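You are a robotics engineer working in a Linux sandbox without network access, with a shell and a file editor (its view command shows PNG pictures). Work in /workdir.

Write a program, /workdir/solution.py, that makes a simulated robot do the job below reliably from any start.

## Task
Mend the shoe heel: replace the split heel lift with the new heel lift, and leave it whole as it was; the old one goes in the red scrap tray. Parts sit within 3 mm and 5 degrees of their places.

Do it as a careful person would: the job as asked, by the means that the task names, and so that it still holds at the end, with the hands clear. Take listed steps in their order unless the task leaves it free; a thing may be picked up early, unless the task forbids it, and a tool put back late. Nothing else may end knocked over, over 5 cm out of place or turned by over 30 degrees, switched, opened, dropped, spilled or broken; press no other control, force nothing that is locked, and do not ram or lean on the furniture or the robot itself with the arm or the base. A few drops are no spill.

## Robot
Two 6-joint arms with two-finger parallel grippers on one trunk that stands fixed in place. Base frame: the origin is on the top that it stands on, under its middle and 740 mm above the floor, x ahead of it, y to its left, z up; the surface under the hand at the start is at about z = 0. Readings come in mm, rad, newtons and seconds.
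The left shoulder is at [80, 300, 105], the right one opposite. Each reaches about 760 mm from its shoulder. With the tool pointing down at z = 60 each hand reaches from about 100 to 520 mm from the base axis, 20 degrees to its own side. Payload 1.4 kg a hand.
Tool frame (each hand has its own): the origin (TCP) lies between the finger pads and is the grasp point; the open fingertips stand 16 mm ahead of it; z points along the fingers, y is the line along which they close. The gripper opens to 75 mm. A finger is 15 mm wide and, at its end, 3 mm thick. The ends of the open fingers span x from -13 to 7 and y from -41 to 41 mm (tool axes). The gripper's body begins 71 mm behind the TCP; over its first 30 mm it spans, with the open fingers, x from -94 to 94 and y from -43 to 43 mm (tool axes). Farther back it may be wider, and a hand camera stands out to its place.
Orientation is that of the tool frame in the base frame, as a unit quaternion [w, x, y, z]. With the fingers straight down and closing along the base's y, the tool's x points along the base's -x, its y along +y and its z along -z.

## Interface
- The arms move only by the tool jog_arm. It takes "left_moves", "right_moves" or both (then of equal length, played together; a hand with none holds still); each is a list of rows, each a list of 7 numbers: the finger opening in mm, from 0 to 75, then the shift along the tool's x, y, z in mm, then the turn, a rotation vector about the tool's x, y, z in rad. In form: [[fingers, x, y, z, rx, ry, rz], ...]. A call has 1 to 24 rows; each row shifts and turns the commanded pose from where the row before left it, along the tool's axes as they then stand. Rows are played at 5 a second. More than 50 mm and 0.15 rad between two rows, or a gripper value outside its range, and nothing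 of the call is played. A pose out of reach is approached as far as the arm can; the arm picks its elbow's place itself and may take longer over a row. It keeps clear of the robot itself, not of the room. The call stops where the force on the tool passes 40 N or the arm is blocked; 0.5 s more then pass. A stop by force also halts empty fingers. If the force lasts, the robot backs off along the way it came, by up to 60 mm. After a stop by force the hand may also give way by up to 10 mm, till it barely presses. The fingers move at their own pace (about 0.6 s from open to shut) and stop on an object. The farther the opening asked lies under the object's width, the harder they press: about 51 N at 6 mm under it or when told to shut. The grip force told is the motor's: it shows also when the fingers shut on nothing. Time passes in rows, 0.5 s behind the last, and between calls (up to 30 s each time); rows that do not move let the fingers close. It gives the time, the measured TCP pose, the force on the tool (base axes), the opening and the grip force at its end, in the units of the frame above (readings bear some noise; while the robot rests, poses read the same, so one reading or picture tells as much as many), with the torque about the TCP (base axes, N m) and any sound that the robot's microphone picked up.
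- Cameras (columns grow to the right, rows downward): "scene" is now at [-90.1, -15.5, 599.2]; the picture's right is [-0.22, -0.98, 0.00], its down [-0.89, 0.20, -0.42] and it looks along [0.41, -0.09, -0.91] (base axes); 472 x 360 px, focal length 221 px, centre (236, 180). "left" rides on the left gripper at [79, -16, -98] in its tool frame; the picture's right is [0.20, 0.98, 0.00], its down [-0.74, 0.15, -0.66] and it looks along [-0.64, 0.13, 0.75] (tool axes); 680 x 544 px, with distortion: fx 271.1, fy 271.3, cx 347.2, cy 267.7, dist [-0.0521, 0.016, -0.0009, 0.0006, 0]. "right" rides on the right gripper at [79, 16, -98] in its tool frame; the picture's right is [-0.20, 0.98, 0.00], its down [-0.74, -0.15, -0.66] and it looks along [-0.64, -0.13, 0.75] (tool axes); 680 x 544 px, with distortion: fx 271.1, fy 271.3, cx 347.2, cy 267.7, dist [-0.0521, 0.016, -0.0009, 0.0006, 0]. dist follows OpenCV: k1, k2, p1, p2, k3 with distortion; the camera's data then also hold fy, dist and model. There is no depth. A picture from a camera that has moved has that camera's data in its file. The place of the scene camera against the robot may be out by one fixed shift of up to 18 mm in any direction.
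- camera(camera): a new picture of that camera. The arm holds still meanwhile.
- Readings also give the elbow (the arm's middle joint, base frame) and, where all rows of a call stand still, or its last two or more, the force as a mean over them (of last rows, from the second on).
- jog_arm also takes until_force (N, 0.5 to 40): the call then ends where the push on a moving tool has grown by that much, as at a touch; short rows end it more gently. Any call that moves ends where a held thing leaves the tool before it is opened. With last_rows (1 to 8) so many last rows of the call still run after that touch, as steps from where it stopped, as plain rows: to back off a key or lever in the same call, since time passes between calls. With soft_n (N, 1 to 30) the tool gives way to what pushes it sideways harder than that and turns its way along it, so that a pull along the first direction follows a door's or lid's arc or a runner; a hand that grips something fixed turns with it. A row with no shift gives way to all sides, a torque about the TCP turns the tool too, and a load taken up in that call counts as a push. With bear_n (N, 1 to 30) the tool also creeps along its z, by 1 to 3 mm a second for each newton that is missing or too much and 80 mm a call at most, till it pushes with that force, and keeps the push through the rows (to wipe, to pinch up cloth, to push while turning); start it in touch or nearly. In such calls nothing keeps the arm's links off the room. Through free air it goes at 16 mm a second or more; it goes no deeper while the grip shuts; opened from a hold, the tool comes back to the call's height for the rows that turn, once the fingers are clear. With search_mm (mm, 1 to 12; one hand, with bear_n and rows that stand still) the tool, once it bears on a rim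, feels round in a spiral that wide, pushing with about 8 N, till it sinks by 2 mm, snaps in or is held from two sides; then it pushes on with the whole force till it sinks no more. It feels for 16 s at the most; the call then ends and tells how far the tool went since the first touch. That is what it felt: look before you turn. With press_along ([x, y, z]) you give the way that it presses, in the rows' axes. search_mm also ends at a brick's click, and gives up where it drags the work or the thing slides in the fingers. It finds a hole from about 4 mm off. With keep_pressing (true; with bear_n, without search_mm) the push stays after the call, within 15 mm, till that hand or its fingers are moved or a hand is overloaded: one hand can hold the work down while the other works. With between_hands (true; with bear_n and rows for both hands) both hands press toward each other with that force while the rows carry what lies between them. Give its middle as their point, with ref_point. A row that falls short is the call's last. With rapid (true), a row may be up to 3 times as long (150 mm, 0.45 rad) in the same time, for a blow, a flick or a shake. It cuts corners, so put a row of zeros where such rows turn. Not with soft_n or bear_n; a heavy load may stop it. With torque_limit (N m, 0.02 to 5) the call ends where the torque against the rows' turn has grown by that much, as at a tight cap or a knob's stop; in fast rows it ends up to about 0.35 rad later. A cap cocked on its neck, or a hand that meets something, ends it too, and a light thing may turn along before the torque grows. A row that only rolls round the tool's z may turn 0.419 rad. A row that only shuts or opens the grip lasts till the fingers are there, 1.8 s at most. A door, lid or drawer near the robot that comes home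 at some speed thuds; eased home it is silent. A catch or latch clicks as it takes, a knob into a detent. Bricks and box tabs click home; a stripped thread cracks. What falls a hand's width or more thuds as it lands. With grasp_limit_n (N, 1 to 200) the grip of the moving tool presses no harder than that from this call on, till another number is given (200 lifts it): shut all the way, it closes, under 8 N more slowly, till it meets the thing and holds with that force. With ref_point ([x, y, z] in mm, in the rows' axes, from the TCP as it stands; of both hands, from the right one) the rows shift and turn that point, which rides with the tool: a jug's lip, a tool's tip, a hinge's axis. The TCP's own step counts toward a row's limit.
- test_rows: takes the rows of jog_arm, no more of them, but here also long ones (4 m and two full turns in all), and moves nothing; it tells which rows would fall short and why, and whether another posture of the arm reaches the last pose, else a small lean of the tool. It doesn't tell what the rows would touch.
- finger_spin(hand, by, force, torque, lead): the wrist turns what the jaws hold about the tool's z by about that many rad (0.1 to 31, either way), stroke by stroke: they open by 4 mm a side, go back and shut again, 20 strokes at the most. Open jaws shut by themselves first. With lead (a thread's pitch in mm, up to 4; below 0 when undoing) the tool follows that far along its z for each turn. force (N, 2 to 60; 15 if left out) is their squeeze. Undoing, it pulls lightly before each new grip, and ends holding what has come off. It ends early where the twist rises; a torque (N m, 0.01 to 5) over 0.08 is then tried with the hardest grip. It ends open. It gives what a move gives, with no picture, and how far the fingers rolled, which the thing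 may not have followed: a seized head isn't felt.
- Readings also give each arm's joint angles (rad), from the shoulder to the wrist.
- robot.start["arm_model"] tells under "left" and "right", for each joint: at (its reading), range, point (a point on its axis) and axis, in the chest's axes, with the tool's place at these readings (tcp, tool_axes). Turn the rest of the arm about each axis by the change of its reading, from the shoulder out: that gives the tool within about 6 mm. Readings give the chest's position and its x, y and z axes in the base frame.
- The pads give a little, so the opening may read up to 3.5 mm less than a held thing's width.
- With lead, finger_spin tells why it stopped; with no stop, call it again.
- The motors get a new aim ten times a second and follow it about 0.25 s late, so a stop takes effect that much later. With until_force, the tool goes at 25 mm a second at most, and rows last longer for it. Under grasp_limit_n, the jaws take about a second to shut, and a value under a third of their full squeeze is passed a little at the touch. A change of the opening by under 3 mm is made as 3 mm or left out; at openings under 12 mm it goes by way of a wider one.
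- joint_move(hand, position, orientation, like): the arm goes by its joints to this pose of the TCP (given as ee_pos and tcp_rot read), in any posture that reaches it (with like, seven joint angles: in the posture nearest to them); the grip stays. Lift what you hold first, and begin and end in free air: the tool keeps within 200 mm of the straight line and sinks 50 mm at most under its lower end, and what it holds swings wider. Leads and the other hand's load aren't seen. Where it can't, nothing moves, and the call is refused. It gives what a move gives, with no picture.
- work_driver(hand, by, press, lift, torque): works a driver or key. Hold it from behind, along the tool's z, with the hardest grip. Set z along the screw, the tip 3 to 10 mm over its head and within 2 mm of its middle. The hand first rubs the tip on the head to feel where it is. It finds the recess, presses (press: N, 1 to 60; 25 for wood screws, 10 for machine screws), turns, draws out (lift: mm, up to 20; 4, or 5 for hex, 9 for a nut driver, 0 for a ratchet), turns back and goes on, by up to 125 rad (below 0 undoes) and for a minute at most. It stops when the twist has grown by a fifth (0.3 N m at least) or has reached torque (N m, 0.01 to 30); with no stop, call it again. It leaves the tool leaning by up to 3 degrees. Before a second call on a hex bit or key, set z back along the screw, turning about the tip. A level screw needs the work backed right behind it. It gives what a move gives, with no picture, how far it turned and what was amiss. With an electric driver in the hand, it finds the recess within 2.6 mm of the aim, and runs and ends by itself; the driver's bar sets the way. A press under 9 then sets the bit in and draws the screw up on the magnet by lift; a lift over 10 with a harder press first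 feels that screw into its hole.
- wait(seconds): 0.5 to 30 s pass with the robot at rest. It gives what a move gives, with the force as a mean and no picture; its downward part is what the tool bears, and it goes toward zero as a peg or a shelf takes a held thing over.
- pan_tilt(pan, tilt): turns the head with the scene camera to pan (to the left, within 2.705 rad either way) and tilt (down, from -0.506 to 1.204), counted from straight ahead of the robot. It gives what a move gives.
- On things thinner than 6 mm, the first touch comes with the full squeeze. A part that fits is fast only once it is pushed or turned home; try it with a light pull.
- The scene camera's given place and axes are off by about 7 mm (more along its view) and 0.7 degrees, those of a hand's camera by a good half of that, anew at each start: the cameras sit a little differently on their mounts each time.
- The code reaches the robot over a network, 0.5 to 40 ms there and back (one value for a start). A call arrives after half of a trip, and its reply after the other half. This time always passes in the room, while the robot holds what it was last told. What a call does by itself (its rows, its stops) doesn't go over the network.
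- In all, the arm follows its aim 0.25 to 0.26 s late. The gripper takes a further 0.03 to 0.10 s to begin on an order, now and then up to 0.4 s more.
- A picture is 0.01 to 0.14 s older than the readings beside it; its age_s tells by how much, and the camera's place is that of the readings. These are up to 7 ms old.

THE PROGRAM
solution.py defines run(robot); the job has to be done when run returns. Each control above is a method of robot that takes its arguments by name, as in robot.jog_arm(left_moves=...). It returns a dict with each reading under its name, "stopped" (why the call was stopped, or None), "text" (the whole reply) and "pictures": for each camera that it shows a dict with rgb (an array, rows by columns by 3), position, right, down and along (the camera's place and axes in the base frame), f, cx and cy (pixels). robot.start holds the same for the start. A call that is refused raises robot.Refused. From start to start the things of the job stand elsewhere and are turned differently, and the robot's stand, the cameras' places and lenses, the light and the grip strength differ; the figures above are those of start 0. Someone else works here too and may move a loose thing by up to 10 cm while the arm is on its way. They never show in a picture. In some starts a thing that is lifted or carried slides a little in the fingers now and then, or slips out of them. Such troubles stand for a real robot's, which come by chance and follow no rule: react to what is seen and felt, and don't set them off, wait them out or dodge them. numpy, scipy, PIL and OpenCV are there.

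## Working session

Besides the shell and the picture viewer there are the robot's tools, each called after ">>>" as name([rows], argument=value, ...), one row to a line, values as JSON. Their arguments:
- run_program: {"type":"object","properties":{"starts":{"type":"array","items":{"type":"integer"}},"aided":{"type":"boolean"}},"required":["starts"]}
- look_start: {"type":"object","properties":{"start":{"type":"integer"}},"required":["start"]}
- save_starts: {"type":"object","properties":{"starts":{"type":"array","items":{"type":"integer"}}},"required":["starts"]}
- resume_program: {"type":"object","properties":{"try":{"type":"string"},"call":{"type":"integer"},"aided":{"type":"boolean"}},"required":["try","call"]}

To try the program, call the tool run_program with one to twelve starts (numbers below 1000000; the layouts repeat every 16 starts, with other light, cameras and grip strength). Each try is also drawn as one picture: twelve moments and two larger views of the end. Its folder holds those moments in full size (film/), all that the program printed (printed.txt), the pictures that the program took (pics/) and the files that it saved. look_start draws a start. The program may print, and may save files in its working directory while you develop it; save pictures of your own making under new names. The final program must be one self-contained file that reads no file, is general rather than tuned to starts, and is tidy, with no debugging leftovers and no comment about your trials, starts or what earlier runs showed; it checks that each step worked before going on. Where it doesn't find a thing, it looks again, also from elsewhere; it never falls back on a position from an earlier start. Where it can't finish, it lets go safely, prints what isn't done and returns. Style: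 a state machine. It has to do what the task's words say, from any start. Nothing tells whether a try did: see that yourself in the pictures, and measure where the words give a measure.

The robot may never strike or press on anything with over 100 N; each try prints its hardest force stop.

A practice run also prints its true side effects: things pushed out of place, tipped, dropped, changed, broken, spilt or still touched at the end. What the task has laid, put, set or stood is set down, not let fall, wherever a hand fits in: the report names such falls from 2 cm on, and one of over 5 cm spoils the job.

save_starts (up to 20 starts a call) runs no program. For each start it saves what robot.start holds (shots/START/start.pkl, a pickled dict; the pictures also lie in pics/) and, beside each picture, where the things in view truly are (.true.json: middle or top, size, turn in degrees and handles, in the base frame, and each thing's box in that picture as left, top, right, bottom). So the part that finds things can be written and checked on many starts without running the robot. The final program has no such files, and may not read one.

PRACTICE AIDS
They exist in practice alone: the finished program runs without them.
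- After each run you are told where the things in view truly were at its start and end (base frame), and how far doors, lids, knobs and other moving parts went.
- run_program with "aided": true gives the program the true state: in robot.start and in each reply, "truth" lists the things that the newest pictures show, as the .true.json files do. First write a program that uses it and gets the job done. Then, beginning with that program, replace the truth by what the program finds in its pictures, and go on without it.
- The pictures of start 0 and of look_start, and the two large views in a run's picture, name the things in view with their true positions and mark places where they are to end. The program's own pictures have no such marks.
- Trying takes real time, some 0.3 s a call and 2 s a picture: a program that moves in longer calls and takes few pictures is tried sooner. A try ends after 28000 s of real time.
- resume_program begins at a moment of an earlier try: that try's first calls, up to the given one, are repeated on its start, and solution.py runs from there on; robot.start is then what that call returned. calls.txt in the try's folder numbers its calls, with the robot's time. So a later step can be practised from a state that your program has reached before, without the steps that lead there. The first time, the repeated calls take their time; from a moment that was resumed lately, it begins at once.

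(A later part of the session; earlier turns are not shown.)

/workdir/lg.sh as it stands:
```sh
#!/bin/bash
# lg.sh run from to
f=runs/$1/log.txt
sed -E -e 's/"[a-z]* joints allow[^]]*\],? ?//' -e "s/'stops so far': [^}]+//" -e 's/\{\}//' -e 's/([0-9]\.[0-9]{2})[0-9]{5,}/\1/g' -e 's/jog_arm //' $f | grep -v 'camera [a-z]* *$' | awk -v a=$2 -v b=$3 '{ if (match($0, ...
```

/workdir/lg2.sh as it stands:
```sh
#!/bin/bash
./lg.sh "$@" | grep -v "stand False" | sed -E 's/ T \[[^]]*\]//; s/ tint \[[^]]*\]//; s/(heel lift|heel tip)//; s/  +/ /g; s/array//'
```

>>> run_program(starts=[13,8,3,4], aided=true)

```text
start 13: the program ran to its end; ended at 292 s after 207 calls; force stops 0; side effects: none; picture: runs/026_start13/film.png
truly, at the start (base frame, mm): new heel lift middle [326.0, 24.0, 12.0], turned 56.0 degrees; sound heel lift middle [250.0, 71.0, 120.0], turned -90.0 degrees; rubber heel tip middle [250.0, 70.0, 132.0], turned -90.0 degrees; split heel lift middle [250.0, 71.0, 108.0], turned -90.0 degrees; red scrap tray top [320.0, -300.0, 4.0], turned -90.0 degrees; narrow heel lift middle [312.0, 350.0, 22.0], turned 0.0 degrees; red scrap tray middle [320.0, -300.0, 15.0], turned -90.0 degrees; lift board middle [310.0, 300.0, 8.0], turned -90.0 degrees; leaflet middle [543.0, 341.0, 133.0], turned -88.0 degrees; mended loafer middle [578.0, -387.0, 44.0], turned -82.0 degrees; mended loafer middle [682.0, -373.0, 44.0], turned -82.0 degrees
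truly, at the end (base frame, mm): new heel lift middle [250.0, 71.0, 108.0], turned -90.0 degrees; sound heel lift middle [250.0, 71.0, 120.0], turned -89.0 degrees; rubber heel tip middle [250.0, 70.0, 132.0], turned -90.0 degrees; split heel lift middle [322.0, -304.0, 10.0], turned -179.0 degrees; red scrap tray top [320.0, -300.0, 4.0], turned -90.0 degrees; narrow heel lift middle [312.0, 350.0, 22.0], turned 0.0 degrees; lift board middle [310.0, 300.0, 8.0], turned -90.0 degrees
The heel is mended and the split lift lies in the tray.
survey:rubber#0 take_off:rubber#10 park:rubber#22 take_off:sound#31 park:sound#43 take_off:split#52 scrap:split#71 search:new#84 pick_up:new#92 draw_out:new#94 pick_up:new#104 put_on:new#117 pick_up:sound#133 put_on:sound#145 pick_up:rubber#161 put_on:rubber#173 press_home:#189 finish:#203

start 8: the program ran to its end; ended at 356 s after 247 calls; force stops 0; side effects: none; picture: runs/026_start8/film.png
truly, at the start (base frame, mm): new heel lift middle [171.0, 220.0, 12.0], turned 117.0 degrees; sound heel lift middle [250.0, 171.0, 120.0], turned -90.0 degrees; rubber heel tip middle [250.0, 170.0, 132.0], turned -90.0 degrees; split heel lift middle [250.0, 171.0, 108.0], turned -90.0 degrees; red scrap tray top [320.0, -200.0, 4.0], turned -90.0 degrees; leaflet middle [551.0, 323.0, 133.0], turned -109.0 degrees; red scrap tray middle [320.0, -200.0, 15.0], turned -90.0 degrees; lift board middle [310.0, 400.0, 8.0], turned -90.0 degrees; mended loafer middle [578.0, -287.0, 44.0], turned -82.0 degrees; narrow heel lift middle [312.0, 450.0, 22.0], turned 0.0 degrees; mended loafer middle [682.0, -273.0, 44.0], turned -82.0 degrees
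truly, at the end (base frame, mm): new heel lift middle [250.0, 171.0, 108.0], turned -90.0 degrees; sound heel lift middle [250.0, 171.0, 120.0], turned -90.0 degrees; rubber heel tip middle [250.0, 170.0, 132.0], turned -89.0 degrees; split heel lift middle [320.0, -206.0, 10.0], turned -163.0 degrees; red scrap tray top [320.0, -200.0, 4.0], turned -90.0 degrees; narrow heel lift middle [312.0, 450.0, 22.0], turned 0.0 degrees; lift board middle [310.0, 400.0, 8.0], turned -90.0 degrees
The heel is mended and the split lift lies in the tray.
survey:rubber#0 take_off:rubber#10 park:rubber#22 take_off:sound#32 park:sound#44 take_off:split#53 scrap:split#74 pick_up:new#87 draw_out:new#90 pick_up:new#99 draw_out:new#101 pick_up:new#110 park:new#123 pick_up:new#132 put_on:new#145 pick_up:sound#161 put_on:sound#173 pick_up:rubber#191 put_on:rubber#209 press_home:#229 finish:#243

start 3: the program ran to its end; ended at 311 s after 225 calls; force stops 0; side effects: none; picture: runs/026_start3/film.png
truly, at the start (base frame, mm): new heel lift middle [187.0, 155.0, 6.0], turned -6.0 degrees; sound heel lift middle [250.0, 71.0, 120.0], turned -90.0 degrees; rubber heel tip middle [250.0, 70.0, 132.0], turned -90.0 degrees; split heel lift middle [250.0, 71.0, 108.0], turned -90.0 degrees; red scrap tray top [320.0, -300.0, 4.0], turned -90.0 degrees; red scrap tray middle [320.0, -300.0, 15.0], turned -90.0 degrees; narrow heel lift middle [312.0, 350.0, 22.0], turned 0.0 degrees; lift board middle [310.0, 300.0, 8.0], turned -90.0 degrees; leaflet middle [588.0, 236.0, 133.0], turned -81.0 degrees; mended loafer middle [578.0, -387.0, 44.0], turned -82.0 degrees; mended loafer middle [682.0, -373.0, 44.0], turned -82.0 degrees
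truly, at the end (base frame, mm): new heel lift middle [251.0, 70.0, 108.0], turned -90.0 degrees; sound heel lift middle [250.0, 70.0, 120.0], turned -91.0 degrees; rubber heel tip middle [250.0, 70.0, 132.0], turned -90.0 degrees; split heel lift middle [320.0, -306.0, 10.0], turned 177.0 degrees; red scrap tray top [320.0, -300.0, 4.0], turned -90.0 degrees; narrow heel lift middle [312.0, 350.0, 22.0], turned 0.0 degrees; lift board middle [310.0, 300.0, 8.0], turned -90.0 degrees
pick_up: the sound heel lift is not where it was
The heel is mended and the split lift lies in the tray.
survey:rubber#0 take_off:rubber#10 park:rubber#24 take_off:sound#33 park:sound#45 take_off:split#54 scrap:split#75 pick_up:new#88 park:new#100 pick_up:new#109 put_on:new#120 pick_up:sound#140! recover:sound#145 pick_up:sound#148 put_on:sound#161 pick_up:rubber#178 put_on:rubber#190 press_home:#208 finish:#221

start 4: the program ran to its end; ended at 270 s after 197 calls; force stops 0; side effects: none; picture: runs/026_start4/film.png
truly, at the start (base frame, mm): new heel lift middle [184.0, 164.0, 6.0], turned -144.0 degrees; sound heel lift middle [250.0, 71.0, 120.0], turned -90.0 degrees; rubber heel tip middle [250.0, 70.0, 132.0], turned -90.0 degrees; split heel lift middle [250.0, 71.0, 108.0], turned -90.0 degrees; red scrap tray top [320.0, -300.0, 4.0], turned -90.0 degrees; red scrap tray middle [320.0, -300.0, 15.0], turned -90.0 degrees; narrow heel lift middle [312.0, 350.0, 22.0], turned 0.0 degrees; lift board middle [310.0, 300.0, 8.0], turned -90.0 degrees; leaflet middle [585.0, 238.0, 133.0], turned -94.0 degrees; mended loafer middle [578.0, -387.0, 44.0], turned -82.0 degrees; mended loafer middle [682.0, -373.0, 44.0], turned -82.0 degrees
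truly, at the end (base frame, mm): new heel lift middle [250.0, 71.0, 108.0], turned -90.0 degrees; sound heel lift middle [250.0, 71.0, 120.0], turned -90.0 degrees; rubber heel tip middle [250.0, 70.0, 132.0], turned -89.0 degrees; split heel lift middle [324.0, -302.0, 10.0], turned 179.0 degrees; red scrap tray top [320.0, -300.0, 4.0], turned -90.0 degrees; narrow heel lift middle [312.0, 350.0, 22.0], turned 0.0 degrees; lift board middle [310.0, 300.0, 8.0], turned -90.0 degrees
The heel is mended and the split lift lies in the tray.
survey:rubber#0 take_off:rubber#10 park:rubber#24 take_off:sound#33 park:sound#45 take_off:split#54 scrap:split#73 pick_up:new#85 put_on:new#98 pick_up:sound#113 put_on:sound#127 pick_up:rubber#145 put_on:rubber#159 press_home:#179 finish:#193
```

```bash
cd /workdir && cp -r src tmp/src_026 && ./lg2.sh 026_start13 84 117 | cut -c1-190; ./lg2.sh 026_start13 173 210 | cut -c1-190
```

```text
== search new t=124.2 #84
 #85 128.3 right 17 [-16.4, -571.4, 188.0] F [-0.04, 2.15, -2.01] g 75.0 0.1 
 #90 137.3 left 24 [374.2, 92.4, 161.6] F [-3.6, 0.9, -2.9] g 75.0 0.0 
 #91 139.2 left 7 [356.9, 60.2, 87.1] F [-0.49, 0.15, 0.81] g 75.0 0.0 
 stand True 0.63/67 0.62/72 0.64/52 0.84/66 0.71/72 0.81/70 0.88/69 [234.3 70.9 102. ] -91.5 off [0. 0. 0.2 3.4 0.4 0.1] 
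 inspect new [328.1 46. 0.2] True 0.98/79 0.57/71 0.20/81 0.24/79 [309.5 26.1 5.7]
== pick_up new t=139.2 #92
 #93 141.0 left 4 [337.0, 37.0, 93.7] F [-3.34, 2.36, -1.13] g 75.0 0.0 
 stand True 0.90/117 [235.3 71.5 102.1] -91.6 off [0. 0.1 0.2 3.1 0.8 0.1] 
 inspect new [309.5 26.1 5.7] True 0.98/82 0.41/69 0.52/80 0.34/81 [310.6 26.6 5.7]
 grips left [(7.7, 6, 0, -20), (7.1, 5, 0, -10), (4.8, 3, -90, 0)]
 grips right []
== draw_out new t=141.0 #94
 #95 144.8 left 3 [337.1, 36.5, 93.9] F [-2.48, 1.46, -0.72] g 0.0 42.9 
 #96 146.5 left 6 [332.6, 13.6, 77.2] F [3.35, -1.78, 0.32] g 0.0 43.0 
 part new 0.95/59 (([313.2, 25.2, 8. ]), 55, 9, [0.36, -0.11, -0.10])
 #98 148.1 left 5 [335.1, 14.0, 42.1] F [-0.17, -0.09, 0.94] g 0.0 43.0 
 approach err [-0.4 -1.2 -2.5]
 #99 149.6 left 5 [335.3, 14.2, 35.0] F [0.13, 0.19, 3.33] g 0.0 43.1 
 push (12,) 4.8 lag [ -3. 27. 28. -41. -3. -3.]
 #100 151.2 left 5 [334.0, 12.8, 34.7] F [1.38, 0.57, 7.42] g 0.0 43.0 
 push (12,) 11.9 lag [ -0. 37. 35. -56. 16. -4.]
 #101 154.1 left 12 [397.9, 6.1, 29.8] F [-5.3, 1.3, 3.4] g 0.0 43.1 
 #102 154.8 joint_move left 0 [397.5, 5.1, 31.8] F [-0.5, 0.1, 2.4] g 0.0 43.1 
 #103 157.2 left 9 [396.7, 3.8, 130.1] F [-0.34, -0.54, -1.64] g 0.0 43.3 
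 #104 158.7 left 3 [397.0, 3.8, 130.4] F [0.54, -0.6, -1.21] g 74.3 0.1 
== pick_up new t=158.7 #104
 #105 162.2 left 15 [404.5, 25.2, 101.2] F [-2.61, 2.36, -1.0] g 74.3 0.0 
 inspect new [383.2 25.2 8. ] True 0.98/79 0.17/83 0.29/68 0.38/65 [378.3 13.2 0.3]
 grips left [(26.0, 37, 0, 15), (25.5, 34, 0, 20), (25.5, 39, 0, 10), (19.0, 22, 180, 15)]
 grips right [(13.0, 15, 0, 5), (10.4, 11, 0, 10), (9.5, 32, -90, -10), (7.3, 9, 90, 15)]
 #107 167.2 left 19 [387.0, 3.4, 58.0] F [3.3, -2.97, 0.91] g 74.3 0.1 
 part new 0.94/82 (([375. , 10.3, 2.5]), 64, 1, [0.43, -0.05, 0.00])
 #109 168.7 left 4 [385.5, 1.7, 37.7] F [1.0, -0.51, 0.96] g 74.3 0.0 
 part new 0.96/82 (([373.8, 10.6, 0.4]), 65, 1, [0.30, -0.05, 0.01])
 #111 170.1 left 4 [383.7, 0.0, 23.9] F [0.15, -0.48, 1.01] g 74.3 0.0 
 approach err [ 0.4 -0.5 2.7]
 part new 0.96/82 (([375. , 11. , 0.4]), 65, 0, [-0.09, -0.05, 0.00])
 #113 171.9 left 6 [383.9, -0.3, 21.6] F [0.36, -0.55, 1.09] g 74.3 0.1 
 approach err [-1. -1.5 0. ]
 part new 0.95/82 (([375. , 10.9, 0.4]), 65, 0, [0.12, -0.05, 0.01])
 #115 173.3 left 3 [383.8, -0.2, 21.5] F [-0.57, -0.26, 2.82] g 57.0 55.7 
 #116 175.1 left 6 [383.4, 1.3, 55.3] F [0.05, -0.05, -2.13] g 57.0 55.8 
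 held new 0.96/82 tips [ 3.8 -0.4 3.9] rot [ -0.3 -14.7 -0.4]
== put_on new t=175.1 #117
== put_on rubber t=248.2 #173
 #174 253.8 left 24 [247.0, 52.7, 196.6] F [-2.1, 1.5, -2.8] g 50.3 55.6 
 #175 254.6 left 1 [247.3, 52.6, 196.7] F [-1.39, 1.23, -2.24] g 50.3 56.0 
 held rubber 0.91/67 tips [ 4. -0.5 5.7] rot [ 0.6 -14.7 0.3]
 stand True 0.95/136 [239.4 68. 102.2] -91.1 off [0. 0.1 0.3 3.6 0.3 0.1] held@stand [ 2.5 -0.9 69.6] [-0.7 0.3 -0.7]
 held rubber 0.90/67 tips [ 4.1 -0.4 5.6] rot [ 0.5 -15. 0.2]
 stand True 0.95/136 [239.4 67.9 102.1] -91.1 off [0. 0.1 0.3 3.6 0.3 0.1] held@stand [ 2.3 -1. 69.9] [-0.6 0.5 -0.6]
 #178 256.6 left 6 [250.0, 52.2, 160.8] F [1.69, -2.56, 1.46] g 53.0 56.4 
 approach err [ 1.5 -2.4 0.5]
 held rubber 0.88/67 tips [ 4.4 -0.4 5.5] rot [ 0.3 -14.7 0.1]
 stand True 0.97/124 [239.6 68. 102.8] -91.0 off [0. 0.1 0.3 3.6 0.3 0.1] held@stand [ 2.7 1.5 33.3] [ 0.6 -0.3 0.1]
 #180 258.5 left 6 [249.3, 53.1, 161.2] F [1.19, -2.16, 1.26] g 53.0 55.9 
 approach err [ 0.7 -0.8 0.1]
 held rubber 0.89/67 tips [ 4.8 -0.4 5.1] rot [ 0.3 -14.9 -0. ]
 stand True 0.96/124 [239.4 68.5 102.8] -90.9 off [0. 0.1 0.3 3.6 0.3 0.1] held@stand [ 1.3 1. 34. ] [0.3 0.2 0. ]
 #182 261.2 left 10 [248.6, 53.2, 151.0] F [0.27, -1.75, 4.84] g 53.0 55.8 
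 push (12, 1.5) 1.9 lag [ -4. -11. 28. -36. -1. -3.]
 stand True 0.97/106 [239.2 68.4 102.6] -91.0 off [0. 0.1 0.3 3.6 0.3 0.1] held@stand [ 1. 0.2 24.1] [0. 0.5 0.1]
 #184 262.6 left 4 [248.2, 53.3, 151.2] F [1.07, -1.65, 5.24] g 53.0 56.0 
 push (np.float64(8.06),) 7.9 lag [ -3. -15. 31. -37. -1. -2.]
 stand True 0.97/102 [238.8 68.4 102.3] -91.0 off [0. 0.1 0.3 3.6 0.3 0.1] held@stand [ 0.9 0.2 24.3] [ 0.6 -0.1 0. ]
 #186 263.8 left 3 [248.4, 53.4, 151.4] F [-0.1, -0.44, 2.37] g 53.0 55.4 
 #187 265.1 left 3 [248.2, 53.2, 151.5] F [-0.11, -0.36, -0.01] g 75.0 0.1 
 #188 266.9 left 6 [248.4, 52.9, 187.6] F [-1.38, 1.55, -1.82] g 75.0 0.2 
 stand True 0.96/173 [238.9 68.4 103. ] -91.0 off [0. 0.1 0.3 3.6 0.3 0.1] 
 part rubber 0.95/67 (([239. , 67.6, 126.5]), -91, 0, [-1.62, -0.20, -0.28])
== press_home t=266.9 #189
 #190 268.4 left 4 [247.3, 53.0, 198.3] F [-2.1, 1.79, -2.43] g 75.0 0.1 
 stand True 0.96/173 [240. 68.8 102.7] -90.9 off [0. 0.1 0.3 3.6 0.3 0.1] 
 stand True 0.96/173 [240. 68.7 102.7] -90.9 off [0. 0.1 0.3 3.6 0.3 0.1] 
 #193 270.4 left 6 [249.1, 52.6, 168.5] F [1.41, -2.23, 1.86] g 75.0 0.1 
 approach err [-0.4 -0.9 1. ]
 stand True 0.95/170 [239.8 68.6 103.5] -90.9 off [0. 0.1 0.3 3.6 0.3 0.1] 
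 #195 272.0 left 3 [249.4, 52.8, 168.1] F [0.69, -1.76, 1.09] g 0.0 42.2 
 #196 273.5 left 5 [248.7, 53.2, 161.9] F [1.22, -1.66, 4.36] g 0.0 42.1 
 push (12,) 5.8 lag [ -5. -16. 27. -34. -2. -2.]
 #197 275.1 left 5 [247.8, 53.5, 161.9] F [0.56, -1.07, 7.03] g 0.0 42.4 
 push (12,) 12.1 lag [ -5. -0. 33. -31. 0. -1.]
 #198 276.4 left 4 [247.6, 53.4, 162.6] F [0.98, -1.51, 5.3] g 0.0 42.4 
 #199 277.9 left 5 [247.7, 53.3, 160.9] F [-1.63, 0.76, 14.27] g 0.0 42.2 
 #200 279.8 left 7 [247.1, 54.1, 159.8] F [-1.86, 2.13, 17.69] g 0.0 42.5 {'heard': 'snap'}
 #201 281.0 left 3 [247.6, 54.4, 161.7] F [-1.13, 1.08, 5.08] g 0.0 42.4 
 #202 282.7 left 6 [248.2, 54.1, 200.6] F [-1.31, 1.92, -2.07] g 0.0 41.9 
 #203 284.2 left 3 [247.7, 53.7, 200.8] F [-1.53, 1.56, -2.09] g 75.0 0.0 
== finish t=284.2 #203
 #204 285.5 left 4 [249.1, 52.9, 198.5] F [-1.57, 2.25, -2.29] g 75.0 0.1 
 stand True 0.96/173 [239.6 67.9 102. ] -91.3 off [0. 0.1 0.3 3.6 0.3 0.1] 
 #206 291.0 left 24 [44.3, 594.0, 190.3] F [-0.9, 3.2, 1.5] g 75.0 0.1 
 #207 292.3 left 4 [-20.5, 583.4, 189.6] F [-0.94, 2.32, 2.03] g 75.0 0.0 
```

```bash
cd /workdir && ./lg2.sh 026_start8 87 124 | cut -c1-190; for s in 8 3 4; do grep -B4 snap runs/026_start$s/log.txt | grep jog_arm | sed -E 's/ T \[[^]]*\]//' | cut -c1-160; echo; done
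```

```text
== pick_up new t=129.4 #87
 #88 134.0 right 19 [-20.4, -568.7, 186.1] F [0.57, 1.78, -1.84] g 74.9 0.1 
 #89 138.9 left 22 [170.4, 235.9, 141.4] F [1.42, -0.62, 1.11] g 74.9 0.0 
 stand True 0.87/136 [240.9 160.5 102.3] -95.4 off [ 0. -0.1 -0.2 1.3 0.8 0.1] 
 inspect new [170.9 213.9 -0.8] True 0.99/76 0.76/81 0.32/89 0.28/83 [169. 218.6 2.8]
 grips left []
 grips right []
== draw_out new t=138.9 #90
 #91 143.7 left 3 [170.0, 236.3, 141.7] F [1.21, -0.55, 1.25] g 0.0 42.6 
 #92 147.4 left 16 [177.3, 227.3, 75.1] F [-0.14, -0.55, 1.18] g 0.0 42.7 
 part new 0.94/71 (([163.6, 217.5, 6.2]), 113, 13, [0.46, -0.20, -0.07])
 #94 149.3 left 6 [172.6, 226.5, 39.4] F [0.07, -1.16, 1.09] g 0.0 42.3 
 approach err [-0.9 -0.5 0.3]
 #95 150.8 left 5 [170.9, 225.1, 33.8] F [0.95, 1.66, 8.16] g 0.0 42.6 
 push (12,) 6.8 lag [ -4. 30. 32. -66. 7. -1.]
 #96 153.7 left 12 [196.9, 271.8, 28.5] F [-2.8, -3.5, 4.7] g 0.0 42.4 
 #97 154.4 joint_move left 0 [197.3, 270.8, 29.3] F [-0.5, 0.8, 1.9] g 0.0 42.7 
 #98 157.0 left 10 [200.0, 272.4, 127.5] F [0.93, -0.54, -1.31] g 0.0 42.3 
 #99 158.5 left 3 [200.1, 272.4, 127.7] F [0.66, -0.59, -1.4] g 74.9 0.2 
== pick_up new t=158.5 #99
 #100 161.4 left 12 [230.4, 289.0, 87.7] F [-2.14, 0.47, -1.1] g 74.9 0.0 
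 stand True 0.94/108 [234.7 172.1 102. ] -95.4 off [ 0. -0.1 -0.2 1.2 1.7 0.2] 
 inspect new [198.6 278.1 6.2] True 0.99/69 0.63/71 0.72/73 0.65/87 [189.8 267.3 -0.3]
 grips left [(10.8, 6, 180, 15), (6.9, 2, 180, 10), (6.9, 4, -90, 15), (5.9, 4, -90, 0)]
 grips right []
== draw_out new t=161.4 #101
 #102 166.8 left 3 [231.8, 289.1, 88.1] F [-1.95, 0.3, -0.35] g 0.0 43.9 
 #103 169.5 left 11 [203.6, 273.9, 73.7] F [1.11, -0.65, 1.03] g 0.0 44.3 
 part new 0.96/87 (([188.3, 265.1, 0. ]), 115, 1, [0.5, -0.07, -0.02])
 #105 171.4 left 6 [200.4, 270.7, 34.2] F [-0.02, 0.17, 1.01] g 0.0 44.4 
 approach err [ 0.2 0.2 -0.1]
 #106 172.9 left 5 [199.1, 271.0, 29.0] F [-1.68, 0.85, 12.0] g 0.0 44.3 
 push (12,) 6.3 lag [ 1. 20. 42. -64. 0. 2.]
 #107 175.8 left 12 [220.9, 320.3, 28.8] F [-2.8, -3.4, 6.7] g 0.0 44.2 
 #108 176.5 joint_move left 0 [220.7, 319.1, 29.5] F [-0.1, 0.2, 4.5] g 0.0 44.0 
 #109 179.5 left 12 [221.7, 318.6, 128.0] F [-1.49, 0.2, -1.6] g 0.0 44.5 
 #110 181.0 left 3 [221.9, 318.4, 128.1] F [-1.61, 0.1, -1.5] g 74.9 0.1 
== pick_up new t=181.0 #110
 #111 183.3 left 9 [249.0, 343.1, 81.9] F [-2.12, -0.77, -0.78] g 74.9 0.1 
 inspect new [223.3 325.7 0. ] True 0.98/68 0.28/72 0.28/89 0.61/73 [207.1 311.8 -0.4]
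 grips left [(19.0, 23, 180, 15), (18.5, 22, 180, 20), (18.5, 24, 180, 10), (18.0, 15, 0, 5)]
 grips right []
 #113 187.9 left 16 [204.9, 319.1, 55.4] F [0.06, -0.06, 1.06] g 74.9 0.0 
 part new 0.87/82 (([216.1, 306.1, 0. ]), 115, 2, [0.0, -0.02, 0.00])
 #115 189.7 left 6 [216.0, 309.7, 36.6] F [0.41, 1.31, 1.02] g 74.9 0.0 
 part new 0.76/82 (([217.4, 306.9, 0.9]), 115, 2, [-0.40, -0.0, 0.05])
 #117 191.3 left 5 [214.1, 311.0, 19.3] F [-0.22, 0.18, 5.17] g 74.9 0.0 
 approach err [-3.1 -0. 0.1]
 part new 0.86/79 (([216.9, 304.2, -0.1]), 114, 3, [-0.62, 0.00, 0.07])
 #119 192.9 left 5 [215.0, 307.9, 19.1] F [-0.5, 1.22, 6.32] g 74.9 0.0 
 approach err [-1.5 -0.1 0.8]
 part new 0.87/79 (([216.4, 305.5, 0.6]), 115, 2, [-0.72, 0.00, 0.09])
 #121 194.3 left 3 [212.8, 307.2, 18.6] F [-1.2, 0.04, 8.63] g 56.9 58.1 
 #122 196.1 left 6 [213.9, 307.6, 58.7] F [0.59, -0.25, -1.78] g 56.9 58.2 
 held new 0.92/82 tips [6.1 0.3 3.1] rot [ -24.2 -0.6 -177.6]
== park new t=196.1 #123
 #124 201.1 left 22 [184.4, 555.7, 184.2] F [-1.11, -2.28, -2.47] g 56.9 57.9 
 held new 0.91/82 tips [5.9 0.4 3.4] rot [ 23.4 0.2 178.4]
   #237 338.1 jog_arm left 5 [251.7, 157.8, 157.2] F [0.72, 0.33, 10.17] g 0.0 42.0 
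   #238 339.5 jog_arm left 4 [251.7, 157.8, 158.1] F [0.68, -0.33, 6.7] g 0.0 42.4 
   #239 341.0 jog_arm left 5 [251.3, 157.8, 156.8] F [-1.49, 1.91, 16.59] g 0.0 42.4 
   #240 342.9 jog_arm left 7 [250.8, 158.1, 154.8] F [-2.38, 2.88, 20.21] g 0.0 42.6 {'heard': 'snap'}

   #215 293.8 jog_arm left 5 [249.4, 63.7, 158.7] F [1.3, -1.48, 4.07] g 0.0 46.1 
   #216 295.1 jog_arm left 4 [249.1, 63.5, 158.6] F [1.19, -0.94, 4.95] g 0.0 45.9 
   #217 296.7 jog_arm left 5 [249.6, 63.6, 157.2] F [-0.29, 0.43, 14.12] g 0.0 45.7 
   #218 298.6 jog_arm left 7 [248.9, 64.1, 156.0] F [-0.98, 1.61, 17.65] g 0.0 45.6 {'heard': 'snap'}

   #187 252.4 jog_arm left 5 [248.2, 56.8, 162.9] F [0.48, -1.38, 7.21] g 0.0 38.7 
   #188 253.7 jog_arm left 4 [247.8, 56.9, 163.5] F [0.56, -1.23, 5.89] g 0.0 38.8 
   #189 255.4 jog_arm left 6 [247.3, 56.2, 162.0] F [-1.38, 0.87, 14.31] g 0.0 38.6 
   #190 257.4 jog_arm left 7 [246.6, 56.6, 160.8] F [-2.09, 1.98, 16.79] g 0.0 38.4 {'heard': 'snap'}
```

>>> run_program(starts=[16,17,18,21,22,23,25,26,27,28,30,31])

```text
start 16: the program ran to its end; ended at 288 s after 207 calls; force stops 0; side effects: none; picture: runs/027_start16/film.png
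truly, at the start (base frame, mm): new heel lift middle [407.0, 247.0, 6.0], turned 49.0 degrees; sound heel lift middle [250.0, 71.0, 120.0], turned -90.0 degrees; rubber heel tip middle [250.0, 70.0, 132.0], turned -90.0 degrees; split heel lift middle [250.0, 71.0, 108.0], turned -90.0 degrees; red scrap tray top [320.0, -300.0, 4.0], turned -90.0 degrees; red scrap tray middle [320.0, -300.0, 15.0], turned -90.0 degrees; narrow heel lift middle [312.0, 350.0, 22.0], turned 0.0 degrees; lift board middle [310.0, 300.0, 8.0], turned -90.0 degrees; leaflet middle [608.0, 265.0, 133.0], turned -88.0 degrees; mended loafer middle [578.0, -387.0, 44.0], turned -82.0 degrees; mended loafer middle [682.0, -373.0, 44.0], turned -82.0 degrees
truly, at the end (base frame, mm): new heel lift middle [250.0, 71.0, 108.0], turned -89.0 degrees; sound heel lift middle [250.0, 71.0, 120.0], turned -90.0 degrees; rubber heel tip middle [250.0, 70.0, 132.0], turned -90.0 degrees; split heel lift middle [319.0, -305.0, 10.0], turned 179.0 degrees; red scrap tray top [320.0, -302.0, 4.0], turned -90.0 degrees; narrow heel lift middle [312.0, 350.0, 22.0], turned 0.0 degrees
pick_up: the sound heel lift slipped out of the fingers
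The heel is mended and the split lift lies in the tray.
survey:rubber#0 take_off:rubber#10 park:rubber#22 take_off:sound#31 park:sound#47 take_off:split#56 scrap:split#69 pick_up:new#82 put_on:new#94 pick_up:sound#108! recover:sound#119 search:sound#122 pick_up:sound#131 put_on:sound#142 pick_up:rubber#159 put_on:rubber#171 press_home:#189 finish:#203

start 17: the program ran to its end; ended at 310 s after 218 calls; force stops 0; side effects: none; picture: runs/027_start17/film.png
truly, at the start (base frame, mm): new heel lift middle [216.0, 308.0, 6.0], turned 168.0 degrees; sound heel lift middle [250.0, 171.0, 120.0], turned -90.0 degrees; rubber heel tip middle [250.0, 170.0, 132.0], turned -90.0 degrees; split heel lift middle [250.0, 171.0, 108.0], turned -90.0 degrees; red scrap tray top [320.0, -200.0, 4.0], turned -90.0 degrees; red scrap tray middle [320.0, -200.0, 15.0], turned -90.0 degrees; mended loafer middle [578.0, -287.0, 44.0], turned -82.0 degrees; lift board middle [310.0, 400.0, 8.0], turned -90.0 degrees; narrow heel lift middle [312.0, 450.0, 22.0], turned 0.0 degrees; leaflet middle [520.0, 474.0, 133.0], turned -99.0 degrees; mended loafer middle [682.0, -273.0, 44.0], turned -82.0 degrees
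truly, at the end (base frame, mm): new heel lift middle [250.0, 171.0, 108.0], turned -90.0 degrees; sound heel lift middle [250.0, 171.0, 120.0], turned -90.0 degrees; rubber heel tip middle [250.0, 170.0, 132.0], turned -90.0 degrees; split heel lift middle [325.0, -205.0, 10.0], turned -160.0 degrees; red scrap tray top [320.0, -200.0, 4.0], turned -90.0 degrees; narrow heel lift middle [312.0, 450.0, 22.0], turned 0.0 degrees; lift board middle [310.0, 400.0, 8.0], turned -90.0 degrees
pick_up: the new heel lift is not where it was
The heel is mended and the split lift lies in the tray.
survey:rubber#0 take_off:rubber#10 park:rubber#22 take_off:sound#31 park:sound#43 take_off:split#52 scrap:split#73 pick_up:new#86! recover:new#93 pick_up:new#96 park:new#107 pick_up:new#116 put_on:new#129 pick_up:sound#145 put_on:sound#159 pick_up:rubber#174 put_on:rubber#186 press_home:#200 finish:#214

start 18: the program ran to its end; ended at 298 s after 216 calls; force stops 0; side effects: none; picture: runs/027_start18/film.png
truly, at the start (base frame, mm): new heel lift middle [195.0, 198.0, 6.0], turned 155.0 degrees; sound heel lift middle [250.0, 71.0, 120.0], turned -90.0 degrees; rubber heel tip middle [250.0, 70.0, 132.0], turned -90.0 degrees; split heel lift middle [250.0, 71.0, 108.0], turned -90.0 degrees; red scrap tray top [320.0, -300.0, 4.0], turned -90.0 degrees; red scrap tray middle [320.0, -300.0, 15.0], turned -90.0 degrees; narrow heel lift middle [312.0, 350.0, 22.0], turned 0.0 degrees; lift board middle [310.0, 300.0, 8.0], turned -90.0 degrees; leaflet middle [607.0, 388.0, 133.0], turned -104.0 degrees; mended loafer middle [578.0, -387.0, 44.0], turned -82.0 degrees; mended loafer middle [682.0, -373.0, 44.0], turned -82.0 degrees
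truly, at the end (base frame, mm): new heel lift middle [249.0, 71.0, 108.0], turned -90.0 degrees; sound heel lift middle [250.0, 71.0, 120.0], turned -89.0 degrees; rubber heel tip middle [250.0, 70.0, 132.0], turned -90.0 degrees; split heel lift middle [318.0, -304.0, 10.0], turned 178.0 degrees; red scrap tray top [320.0, -300.0, 4.0], turned -90.0 degrees; narrow heel lift middle [312.0, 350.0, 22.0], turned 0.0 degrees
The heel is mended and the split lift lies in the tray.
survey:rubber#0 take_off:rubber#10 park:rubber#22 take_off:sound#31 park:sound#43 take_off:split#52 scrap:split#71 pick_up:new#84 park:new#96 pick_up:new#105 put_on:new#118 pick_up:sound#132 put_on:sound#146 pick_up:rubber#167 put_on:rubber#179 press_home:#199 finish:#212

start 21: the program ran to its end; ended at 291 s after 195 calls; force stops 0; side effects: none; picture: runs/027_start21/film.png
truly, at the start (base frame, mm): new heel lift middle [246.0, 182.0, 16.0], turned 16.0 degrees; sound heel lift middle [150.0, 21.0, 120.0], turned -90.0 degrees; rubber heel tip middle [150.0, 20.0, 132.0], turned -90.0 degrees; split heel lift middle [150.0, 21.0, 108.0], turned -90.0 degrees; red scrap tray top [220.0, -350.0, 4.0], turned -90.0 degrees; narrow heel lift middle [196.0, 294.0, 22.0], turned 6.0 degrees; lift board middle [199.0, 245.0, 8.0], turned -84.0 degrees; leaflet middle [475.0, 347.0, 133.0], turned -96.0 degrees; mended loafer middle [478.0, -437.0, 44.0], turned -82.0 degrees; red scrap tray middle [220.0, -350.0, 15.0], turned -90.0 degrees; mended loafer middle [582.0, -423.0, 44.0], turned -82.0 degrees
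truly, at the end (base frame, mm): new heel lift middle [150.0, 21.0, 108.0], turned -90.0 degrees; sound heel lift middle [150.0, 21.0, 120.0], turned -90.0 degrees; rubber heel tip middle [150.0, 20.0, 132.0], turned -90.0 degrees; split heel lift middle [213.0, -354.0, 10.0], turned -157.0 degrees; red scrap tray top [220.0, -350.0, 4.0], turned -90.0 degrees; red scrap tray middle [220.0, -350.0, 15.0], turned -90.0 degrees; narrow heel lift middle [196.0, 294.0, 22.0], turned 6.0 degrees; lift board middle [199.0, 245.0, 8.0], turned -84.0 degrees
put_on: the new heel lift missed the pins
The heel is mended and the split lift lies in the tray.
survey:rubber#0 take_off:rubber#10 park:rubber#22 take_off:sound#31 park:sound#43 take_off:split#52 scrap:split#65 pick_up:new#80 put_on:new#92! recover:new#102 put_on:new#104 pick_up:sound#119 put_on:sound#131 pick_up:rubber#147 put_on:rubber#159 press_home:#173 finish:#191

start 22: the program ran to its end; ended at 303 s after 225 calls; force stops 0; side effects: none; picture: runs/027_start22/film.png
truly, at the start (base frame, mm): new heel lift middle [371.0, 175.0, 10.0], turned 174.0 degrees; sound heel lift middle [200.0, 21.0, 120.0], turned -90.0 degrees; rubber heel tip middle [200.0, 20.0, 132.0], turned -90.0 degrees; split heel lift middle [200.0, 21.0, 108.0], turned -90.0 degrees; red scrap tray top [270.0, -350.0, 4.0], turned -90.0 degrees; red scrap tray middle [270.0, -350.0, 15.0], turned -90.0 degrees; narrow heel lift middle [252.0, 200.0, 22.0], turned 36.0 degrees; leaflet middle [569.0, 178.0, 133.0], turned -82.0 degrees; lift board middle [281.0, 159.0, 8.0], turned -54.0 degrees; mended loafer middle [528.0, -437.0, 44.0], turned -82.0 degrees; mended loafer middle [632.0, -423.0, 44.0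], turned -82.0 degrees
truly, at the end (base frame, mm): new heel lift middle [200.0, 21.0, 108.0], turned -90.0 degrees; sound heel lift middle [200.0, 21.0, 120.0], turned -90.0 degrees; rubber heel tip middle [200.0, 20.0, 132.0], turned -90.0 degrees; split heel lift middle [266.0, -353.0, 10.0], turned 165.0 degrees; red scrap tray top [270.0, -351.0, 4.0], turned -90.0 degrees; red scrap tray middle [270.0, -351.0, 15.0], turned -90.0 degrees
The heel is mended and the split lift lies in the tray.
survey:rubber#0 take_off:rubber#10 park:rubber#26 take_off:sound#35 park:sound#49 take_off:split#59 scrap:split#76 pick_up:new#89 park:new#101 pick_up:new#110 put_on:new#123 pick_up:sound#141 put_on:sound#155 pick_up:rubber#176 put_on:rubber#188 press_home:#208 finish:#221

start 23: the program ran to its end; ended at 265 s after 192 calls; force stops 0; side effects: none; picture: runs/027_start23/film.png
truly, at the start (base frame, mm): new heel lift middle [261.0, 258.0, 6.0], turned -68.0 degrees; sound heel lift middle [200.0, 71.0, 120.0], turned -90.0 degrees; rubber heel tip middle [200.0, 70.0, 132.0], turned -90.0 degrees; split heel lift middle [200.0, 71.0, 108.0], turned -90.0 degrees; red scrap tray top [270.0, -300.0, 4.0], turned -90.0 degrees; leaflet middle [541.0, 242.0, 133.0], turned -87.0 degrees; red scrap tray middle [270.0, -300.0, 15.0], turned -90.0 degrees; mended loafer middle [528.0, -387.0, 44.0], turned -82.0 degrees; narrow heel lift middle [239.0, 384.0, 22.0], turned -33.0 degrees; lift board middle [211.0, 343.0, 8.0], turned -123.0 degrees; mended loafer middle [632.0, -373.0, 44.0], turned -82.0 degrees
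truly, at the end (base frame, mm): new heel lift middle [199.0, 71.0, 108.0], turned -90.0 degrees; sound heel lift middle [200.0, 71.0, 120.0], turned -90.0 degrees; rubber heel tip middle [200.0, 70.0, 132.0], turned -89.0 degrees; split heel lift middle [265.0, -296.0, 10.0], turned 179.0 degrees; red scrap tray top [270.0, -300.0, 4.0], turned -90.0 degrees; narrow heel lift middle [239.0, 384.0, 22.0], turned -33.0 degrees; lift board middle [211.0, 343.0, 8.0], turned -123.0 degrees; red scrap tray middle [270.0, -300.0, 15.0], turned -90.0 degrees
take_off: the fingers did not close on the split heel lift
The heel is mended and the split lift lies in the tray.
survey:rubber#0 take_off:rubber#10 park:rubber#22 take_off:sound#31 park:sound#42 take_off:split#51! recover:split#65 take_off:split#68 scrap:split#85 pick_up:new#97 put_on:new#109 pick_up:sound#124 put_on:sound#138 pick_up:rubber#158 put_on:rubber#170 finish:#188

start 25: the program ran to its end; ended at 257 s after 187 calls; force stops 0; side effects: none; picture: runs/027_start25/film.png
truly, at the start (base frame, mm): new heel lift middle [215.0, 220.0, 6.0], turned -91.0 degrees; sound heel lift middle [250.0, 21.0, 120.0], turned -90.0 degrees; rubber heel tip middle [250.0, 20.0, 132.0], turned -90.0 degrees; split heel lift middle [250.0, 21.0, 108.0], turned -90.0 degrees; red scrap tray top [320.0, -350.0, 4.0], turned -90.0 degrees; narrow heel lift middle [312.0, 300.0, 22.0], turned 0.0 degrees; lift board middle [310.0, 250.0, 8.0], turned -90.0 degrees; red scrap tray middle [320.0, -350.0, 15.0], turned -90.0 degrees; leaflet middle [635.0, 338.0, 133.0], turned -87.0 degrees; mended loafer middle [578.0, -437.0, 44.0], turned -82.0 degrees; mended loafer middle [682.0, -423.0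, 44.0], turned -82.0 degrees
truly, at the end (base frame, mm): new heel lift middle [250.0, 21.0, 108.0], turned -89.0 degrees; sound heel lift middle [250.0, 21.0, 120.0], turned -90.0 degrees; rubber heel tip middle [250.0, 20.0, 132.0], turned -89.0 degrees; split heel lift middle [325.0, -360.0, 10.0], turned 166.0 degrees; red scrap tray top [319.0, -354.0, 4.0], turned -90.0 degrees; red scrap tray middle [319.0, -354.0, 15.0], turned -90.0 degrees
The heel is mended and the split lift lies in the tray.
survey:rubber#0 take_off:rubber#10 park:rubber#24 take_off:sound#33 park:sound#45 take_off:split#54 scrap:split#69 pick_up:new#81 put_on:new#93 pick_up:sound#112 put_on:sound#124 pick_up:rubber#137 put_on:rubber#149 press_home:#169 finish:#183

start 26: the program ran to its end; ended at 302 s after 218 calls; force stops 0; side effects: none; picture: runs/027_start26/film.png
truly, at the start (base frame, mm): new heel lift middle [403.0, 280.0, 6.0], turned -179.0 degrees; sound heel lift middle [250.0, 71.0, 120.0], turned -90.0 degrees; rubber heel tip middle [250.0, 70.0, 132.0], turned -90.0 degrees; split heel lift middle [250.0, 71.0, 108.0], turned -90.0 degrees; red scrap tray top [320.0, -300.0, 4.0], turned -90.0 degrees; red scrap tray middle [320.0, -300.0, 15.0], turned -90.0 degrees; narrow heel lift middle [312.0, 350.0, 22.0], turned 0.0 degrees; lift board middle [310.0, 300.0, 8.0], turned -90.0 degrees; leaflet middle [568.0, 348.0, 133.0], turned -96.0 degrees; mended loafer middle [578.0, -387.0, 44.0], turned -82.0 degrees; mended loafer middle [682.0, -373.0, 44.0], turned -82.0 degrees
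truly, at the end (base frame, mm): new heel lift middle [250.0, 71.0, 108.0], turned -90.0 degrees; sound heel lift middle [250.0, 70.0, 120.0], turned -90.0 degrees; rubber heel tip middle [250.0, 70.0, 132.0], turned -90.0 degrees; split heel lift middle [320.0, -304.0, 10.0], turned 179.0 degrees; red scrap tray top [320.0, -300.0, 4.0], turned -90.0 degrees; narrow heel lift middle [312.0, 350.0, 22.0], turned 0.0 degrees
The heel is mended and the split lift lies in the tray.
survey:rubber#0 take_off:rubber#10 park:rubber#22 take_off:sound#31 park:sound#43 take_off:split#52 scrap:split#67 pick_up:new#80 park:new#92 pick_up:new#101 put_on:new#114 pick_up:sound#134 put_on:sound#150 pick_up:rubber#169 put_on:rubber#181 press_home:#201 finish:#214

start 27: the program ran to its end; ended at 258 s after 186 calls; force stops 0; side effects: none; picture: runs/027_start27/film.png
truly, at the start (base frame, mm): new heel lift middle [343.0, 168.0, 11.0], turned -6.0 degrees; sound heel lift middle [250.0, 71.0, 120.0], turned -90.0 degrees; rubber heel tip middle [250.0, 70.0, 132.0], turned -90.0 degrees; split heel lift middle [250.0, 71.0, 108.0], turned -90.0 degrees; red scrap tray top [320.0, -300.0, 4.0], turned -90.0 degrees; red scrap tray middle [320.0, -300.0, 15.0], turned -90.0 degrees; narrow heel lift middle [307.0, 344.0, 22.0], turned -6.0 degrees; lift board middle [300.0, 294.0, 8.0], turned -96.0 degrees; leaflet middle [550.0, 328.0, 133.0], turned -86.0 degrees; mended loafer middle [578.0, -387.0, 44.0], turned -82.0 degrees; mended loafer middle [682.0, -373.0, 44.0], turned -82.0 degrees
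truly, at the end (base frame, mm): new heel lift middle [250.0, 71.0, 108.0], turned -90.0 degrees; sound heel lift middle [251.0, 71.0, 120.0], turned -90.0 degrees; rubber heel tip middle [250.0, 70.0, 132.0], turned -90.0 degrees; split heel lift middle [322.0, -301.0, 10.0], turned 178.0 degrees; red scrap tray top [320.0, -301.0, 4.0], turned -90.0 degrees; narrow heel lift middle [307.0, 344.0, 22.0], turned -6.0 degrees; lift board middle [300.0, 294.0, 8.0], turned -96.0 degrees
The heel is mended and the split lift lies in the tray.
survey:rubber#0 take_off:rubber#10 park:rubber#22 take_off:sound#31 park:sound#43 take_off:split#52 scrap:split#67 pick_up:new#80 put_on:new#92 pick_up:sound#107 put_on:sound#119 pick_up:rubber#138 put_on:rubber#152 press_home:#168 finish:#182

start 28: the program ran to its end; ended at 363 s after 253 calls; force stops 0; side effects: none; picture: runs/027_start28/film.png
truly, at the start (base frame, mm): new heel lift middle [248.0, 52.0, 6.0], turned 112.0 degrees; sound heel lift middle [200.0, -29.0, 120.0], turned -90.0 degrees; rubber heel tip middle [200.0, -30.0, 132.0], turned -90.0 degrees; split heel lift middle [200.0, -29.0, 108.0], turned -90.0 degrees; red scrap tray top [270.0, -400.0, 4.0], turned -90.0 degrees; leaflet middle [526.0, 205.0, 133.0], turned -95.0 degrees; narrow heel lift middle [262.0, 250.0, 22.0], turned 0.0 degrees; lift board middle [260.0, 200.0, 8.0], turned -90.0 degrees; red scrap tray middle [270.0, -400.0, 15.0], turned -90.0 degrees; mended loafer middle [528.0, -487.0, 44.0], turned -82.0 degrees; mended loafer middle [632.0, -473.0, 44.0], turned -82.0 degrees
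truly, at the end (base frame, mm): new heel lift middle [200.0, -29.0, 108.0], turned -90.0 degrees; sound heel lift middle [200.0, -29.0, 120.0], turned -90.0 degrees; rubber heel tip middle [200.0, -30.0, 132.0], turned -90.0 degrees; split heel lift middle [269.0, -403.0, 10.0], turned 150.0 degrees; red scrap tray top [270.0, -400.0, 4.0], turned -90.0 degrees; red scrap tray middle [270.0, -400.0, 15.0], turned -90.0 degrees
take_off: the split heel lift slipped out of the fingers
pick_up: the left hand met something
The heel is mended and the split lift lies in the tray.
survey:rubber#0 take_off:rubber#10 park:rubber#26 take_off:sound#36 park:sound#52 take_off:split#63! recover:split#76 take_off:split#79 scrap:split#90 pick_up:new#105 park:new#120 pick_up:new#130! recover:new#148 pick_up:new#151 put_on:new#162 pick_up:sound#177 put_on:sound#191 pick_up:rubber#209 put_on:rubber#221 press_home:#234 finish:#249

start 30: the program ran to its end; ended at 305 s after 218 calls; force stops 0; side effects: none; picture: runs/027_start30/film.png
truly, at the start (base frame, mm): new heel lift middle [339.0, 242.0, 6.0], turned 54.0 degrees; sound heel lift middle [250.0, 171.0, 120.0], turned -90.0 degrees; rubber heel tip middle [250.0, 170.0, 132.0], turned -90.0 degrees; split heel lift middle [250.0, 171.0, 108.0], turned -90.0 degrees; red scrap tray top [320.0, -200.0, 4.0], turned -90.0 degrees; red scrap tray middle [320.0, -200.0, 15.0], turned -90.0 degrees; lift board middle [310.0, 400.0, 8.0], turned -90.0 degrees; mended loafer middle [578.0, -287.0, 44.0], turned -82.0 degrees; narrow heel lift middle [312.0, 450.0, 22.0], turned 0.0 degrees; leaflet middle [622.0, 354.0, 133.0], turned -100.0 degrees; mended loafer middle [682.0, -273.0, 44.0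], turned -82.0 degrees
truly, at the end (base frame, mm): new heel lift middle [250.0, 171.0, 108.0], turned -90.0 degrees; sound heel lift middle [250.0, 171.0, 120.0], turned -90.0 degrees; rubber heel tip middle [250.0, 170.0, 132.0], turned -90.0 degrees; split heel lift middle [337.0, -200.0, 10.0], turned -159.0 degrees; red scrap tray top [320.0, -200.0, 4.0], turned -90.0 degrees; narrow heel lift middle [312.0, 450.0, 22.0], turned 0.0 degrees; lift board middle [310.0, 400.0, 8.0], turned -90.0 degrees
The heel is mended and the split lift lies in the tray.
survey:rubber#0 take_off:rubber#10 park:rubber#22 take_off:sound#31 park:sound#43 take_off:split#52 scrap:split#75 search:new#88 pick_up:new#95 park:new#106 pick_up:new#115 put_on:new#126 pick_up:sound#140 put_on:sound#154 pick_up:rubber#171 put_on:rubber#183 press_home:#201 finish:#214

start 31: the program ran to its end; ended at 316 s after 230 calls; force stops 0; side effects: none; picture: runs/027_start31/film.png
truly, at the start (base frame, mm): new heel lift middle [286.0, 200.0, 6.0], turned -168.0 degrees; sound heel lift middle [250.0, 71.0, 120.0], turned -90.0 degrees; rubber heel tip middle [250.0, 70.0, 132.0], turned -90.0 degrees; split heel lift middle [250.0, 71.0, 108.0], turned -90.0 degrees; red scrap tray top [320.0, -300.0, 4.0], turned -90.0 degrees; red scrap tray middle [320.0, -300.0, 15.0], turned -90.0 degrees; leaflet middle [554.0, 362.0, 133.0], turned -73.0 degrees; lift board middle [289.0, 351.0, 8.0], turned -58.0 degrees; narrow heel lift middle [264.0, 394.0, 22.0], turned 32.0 degrees; mended loafer middle [578.0, -387.0, 44.0], turned -82.0 degrees; mended loafer middle [682.0, -373.0, 44.0], turned -82.0 degrees
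truly, at the end (base frame, mm): new heel lift middle [249.0, 71.0, 108.0], turned -90.0 degrees; sound heel lift middle [249.0, 71.0, 120.0], turned -90.0 degrees; rubber heel tip middle [250.0, 70.0, 132.0], turned -90.0 degrees; split heel lift middle [320.0, -303.0, 10.0], turned 178.0 degrees; red scrap tray top [320.0, -300.0, 4.0], turned -90.0 degrees; narrow heel lift middle [264.0, 394.0, 22.0], turned 32.0 degrees; lift board middle [289.0, 351.0, 8.0], turned -58.0 degrees
pick_up: the rubber heel tip slipped out of the fingers
The heel is mended and the split lift lies in the tray.
survey:rubber#0 take_off:rubber#10 park:rubber#24 take_off:sound#33 park:sound#45 take_off:split#54 scrap:split#71 pick_up:new#84 park:new#96 pick_up:new#105 put_on:new#116 pick_up:sound#132 put_on:sound#144 pick_up:rubber#161! recover:rubber#172 search:rubber#175 pick_up:rubber#184 put_on:rubber#195 press_home:#213 finish:#226
```

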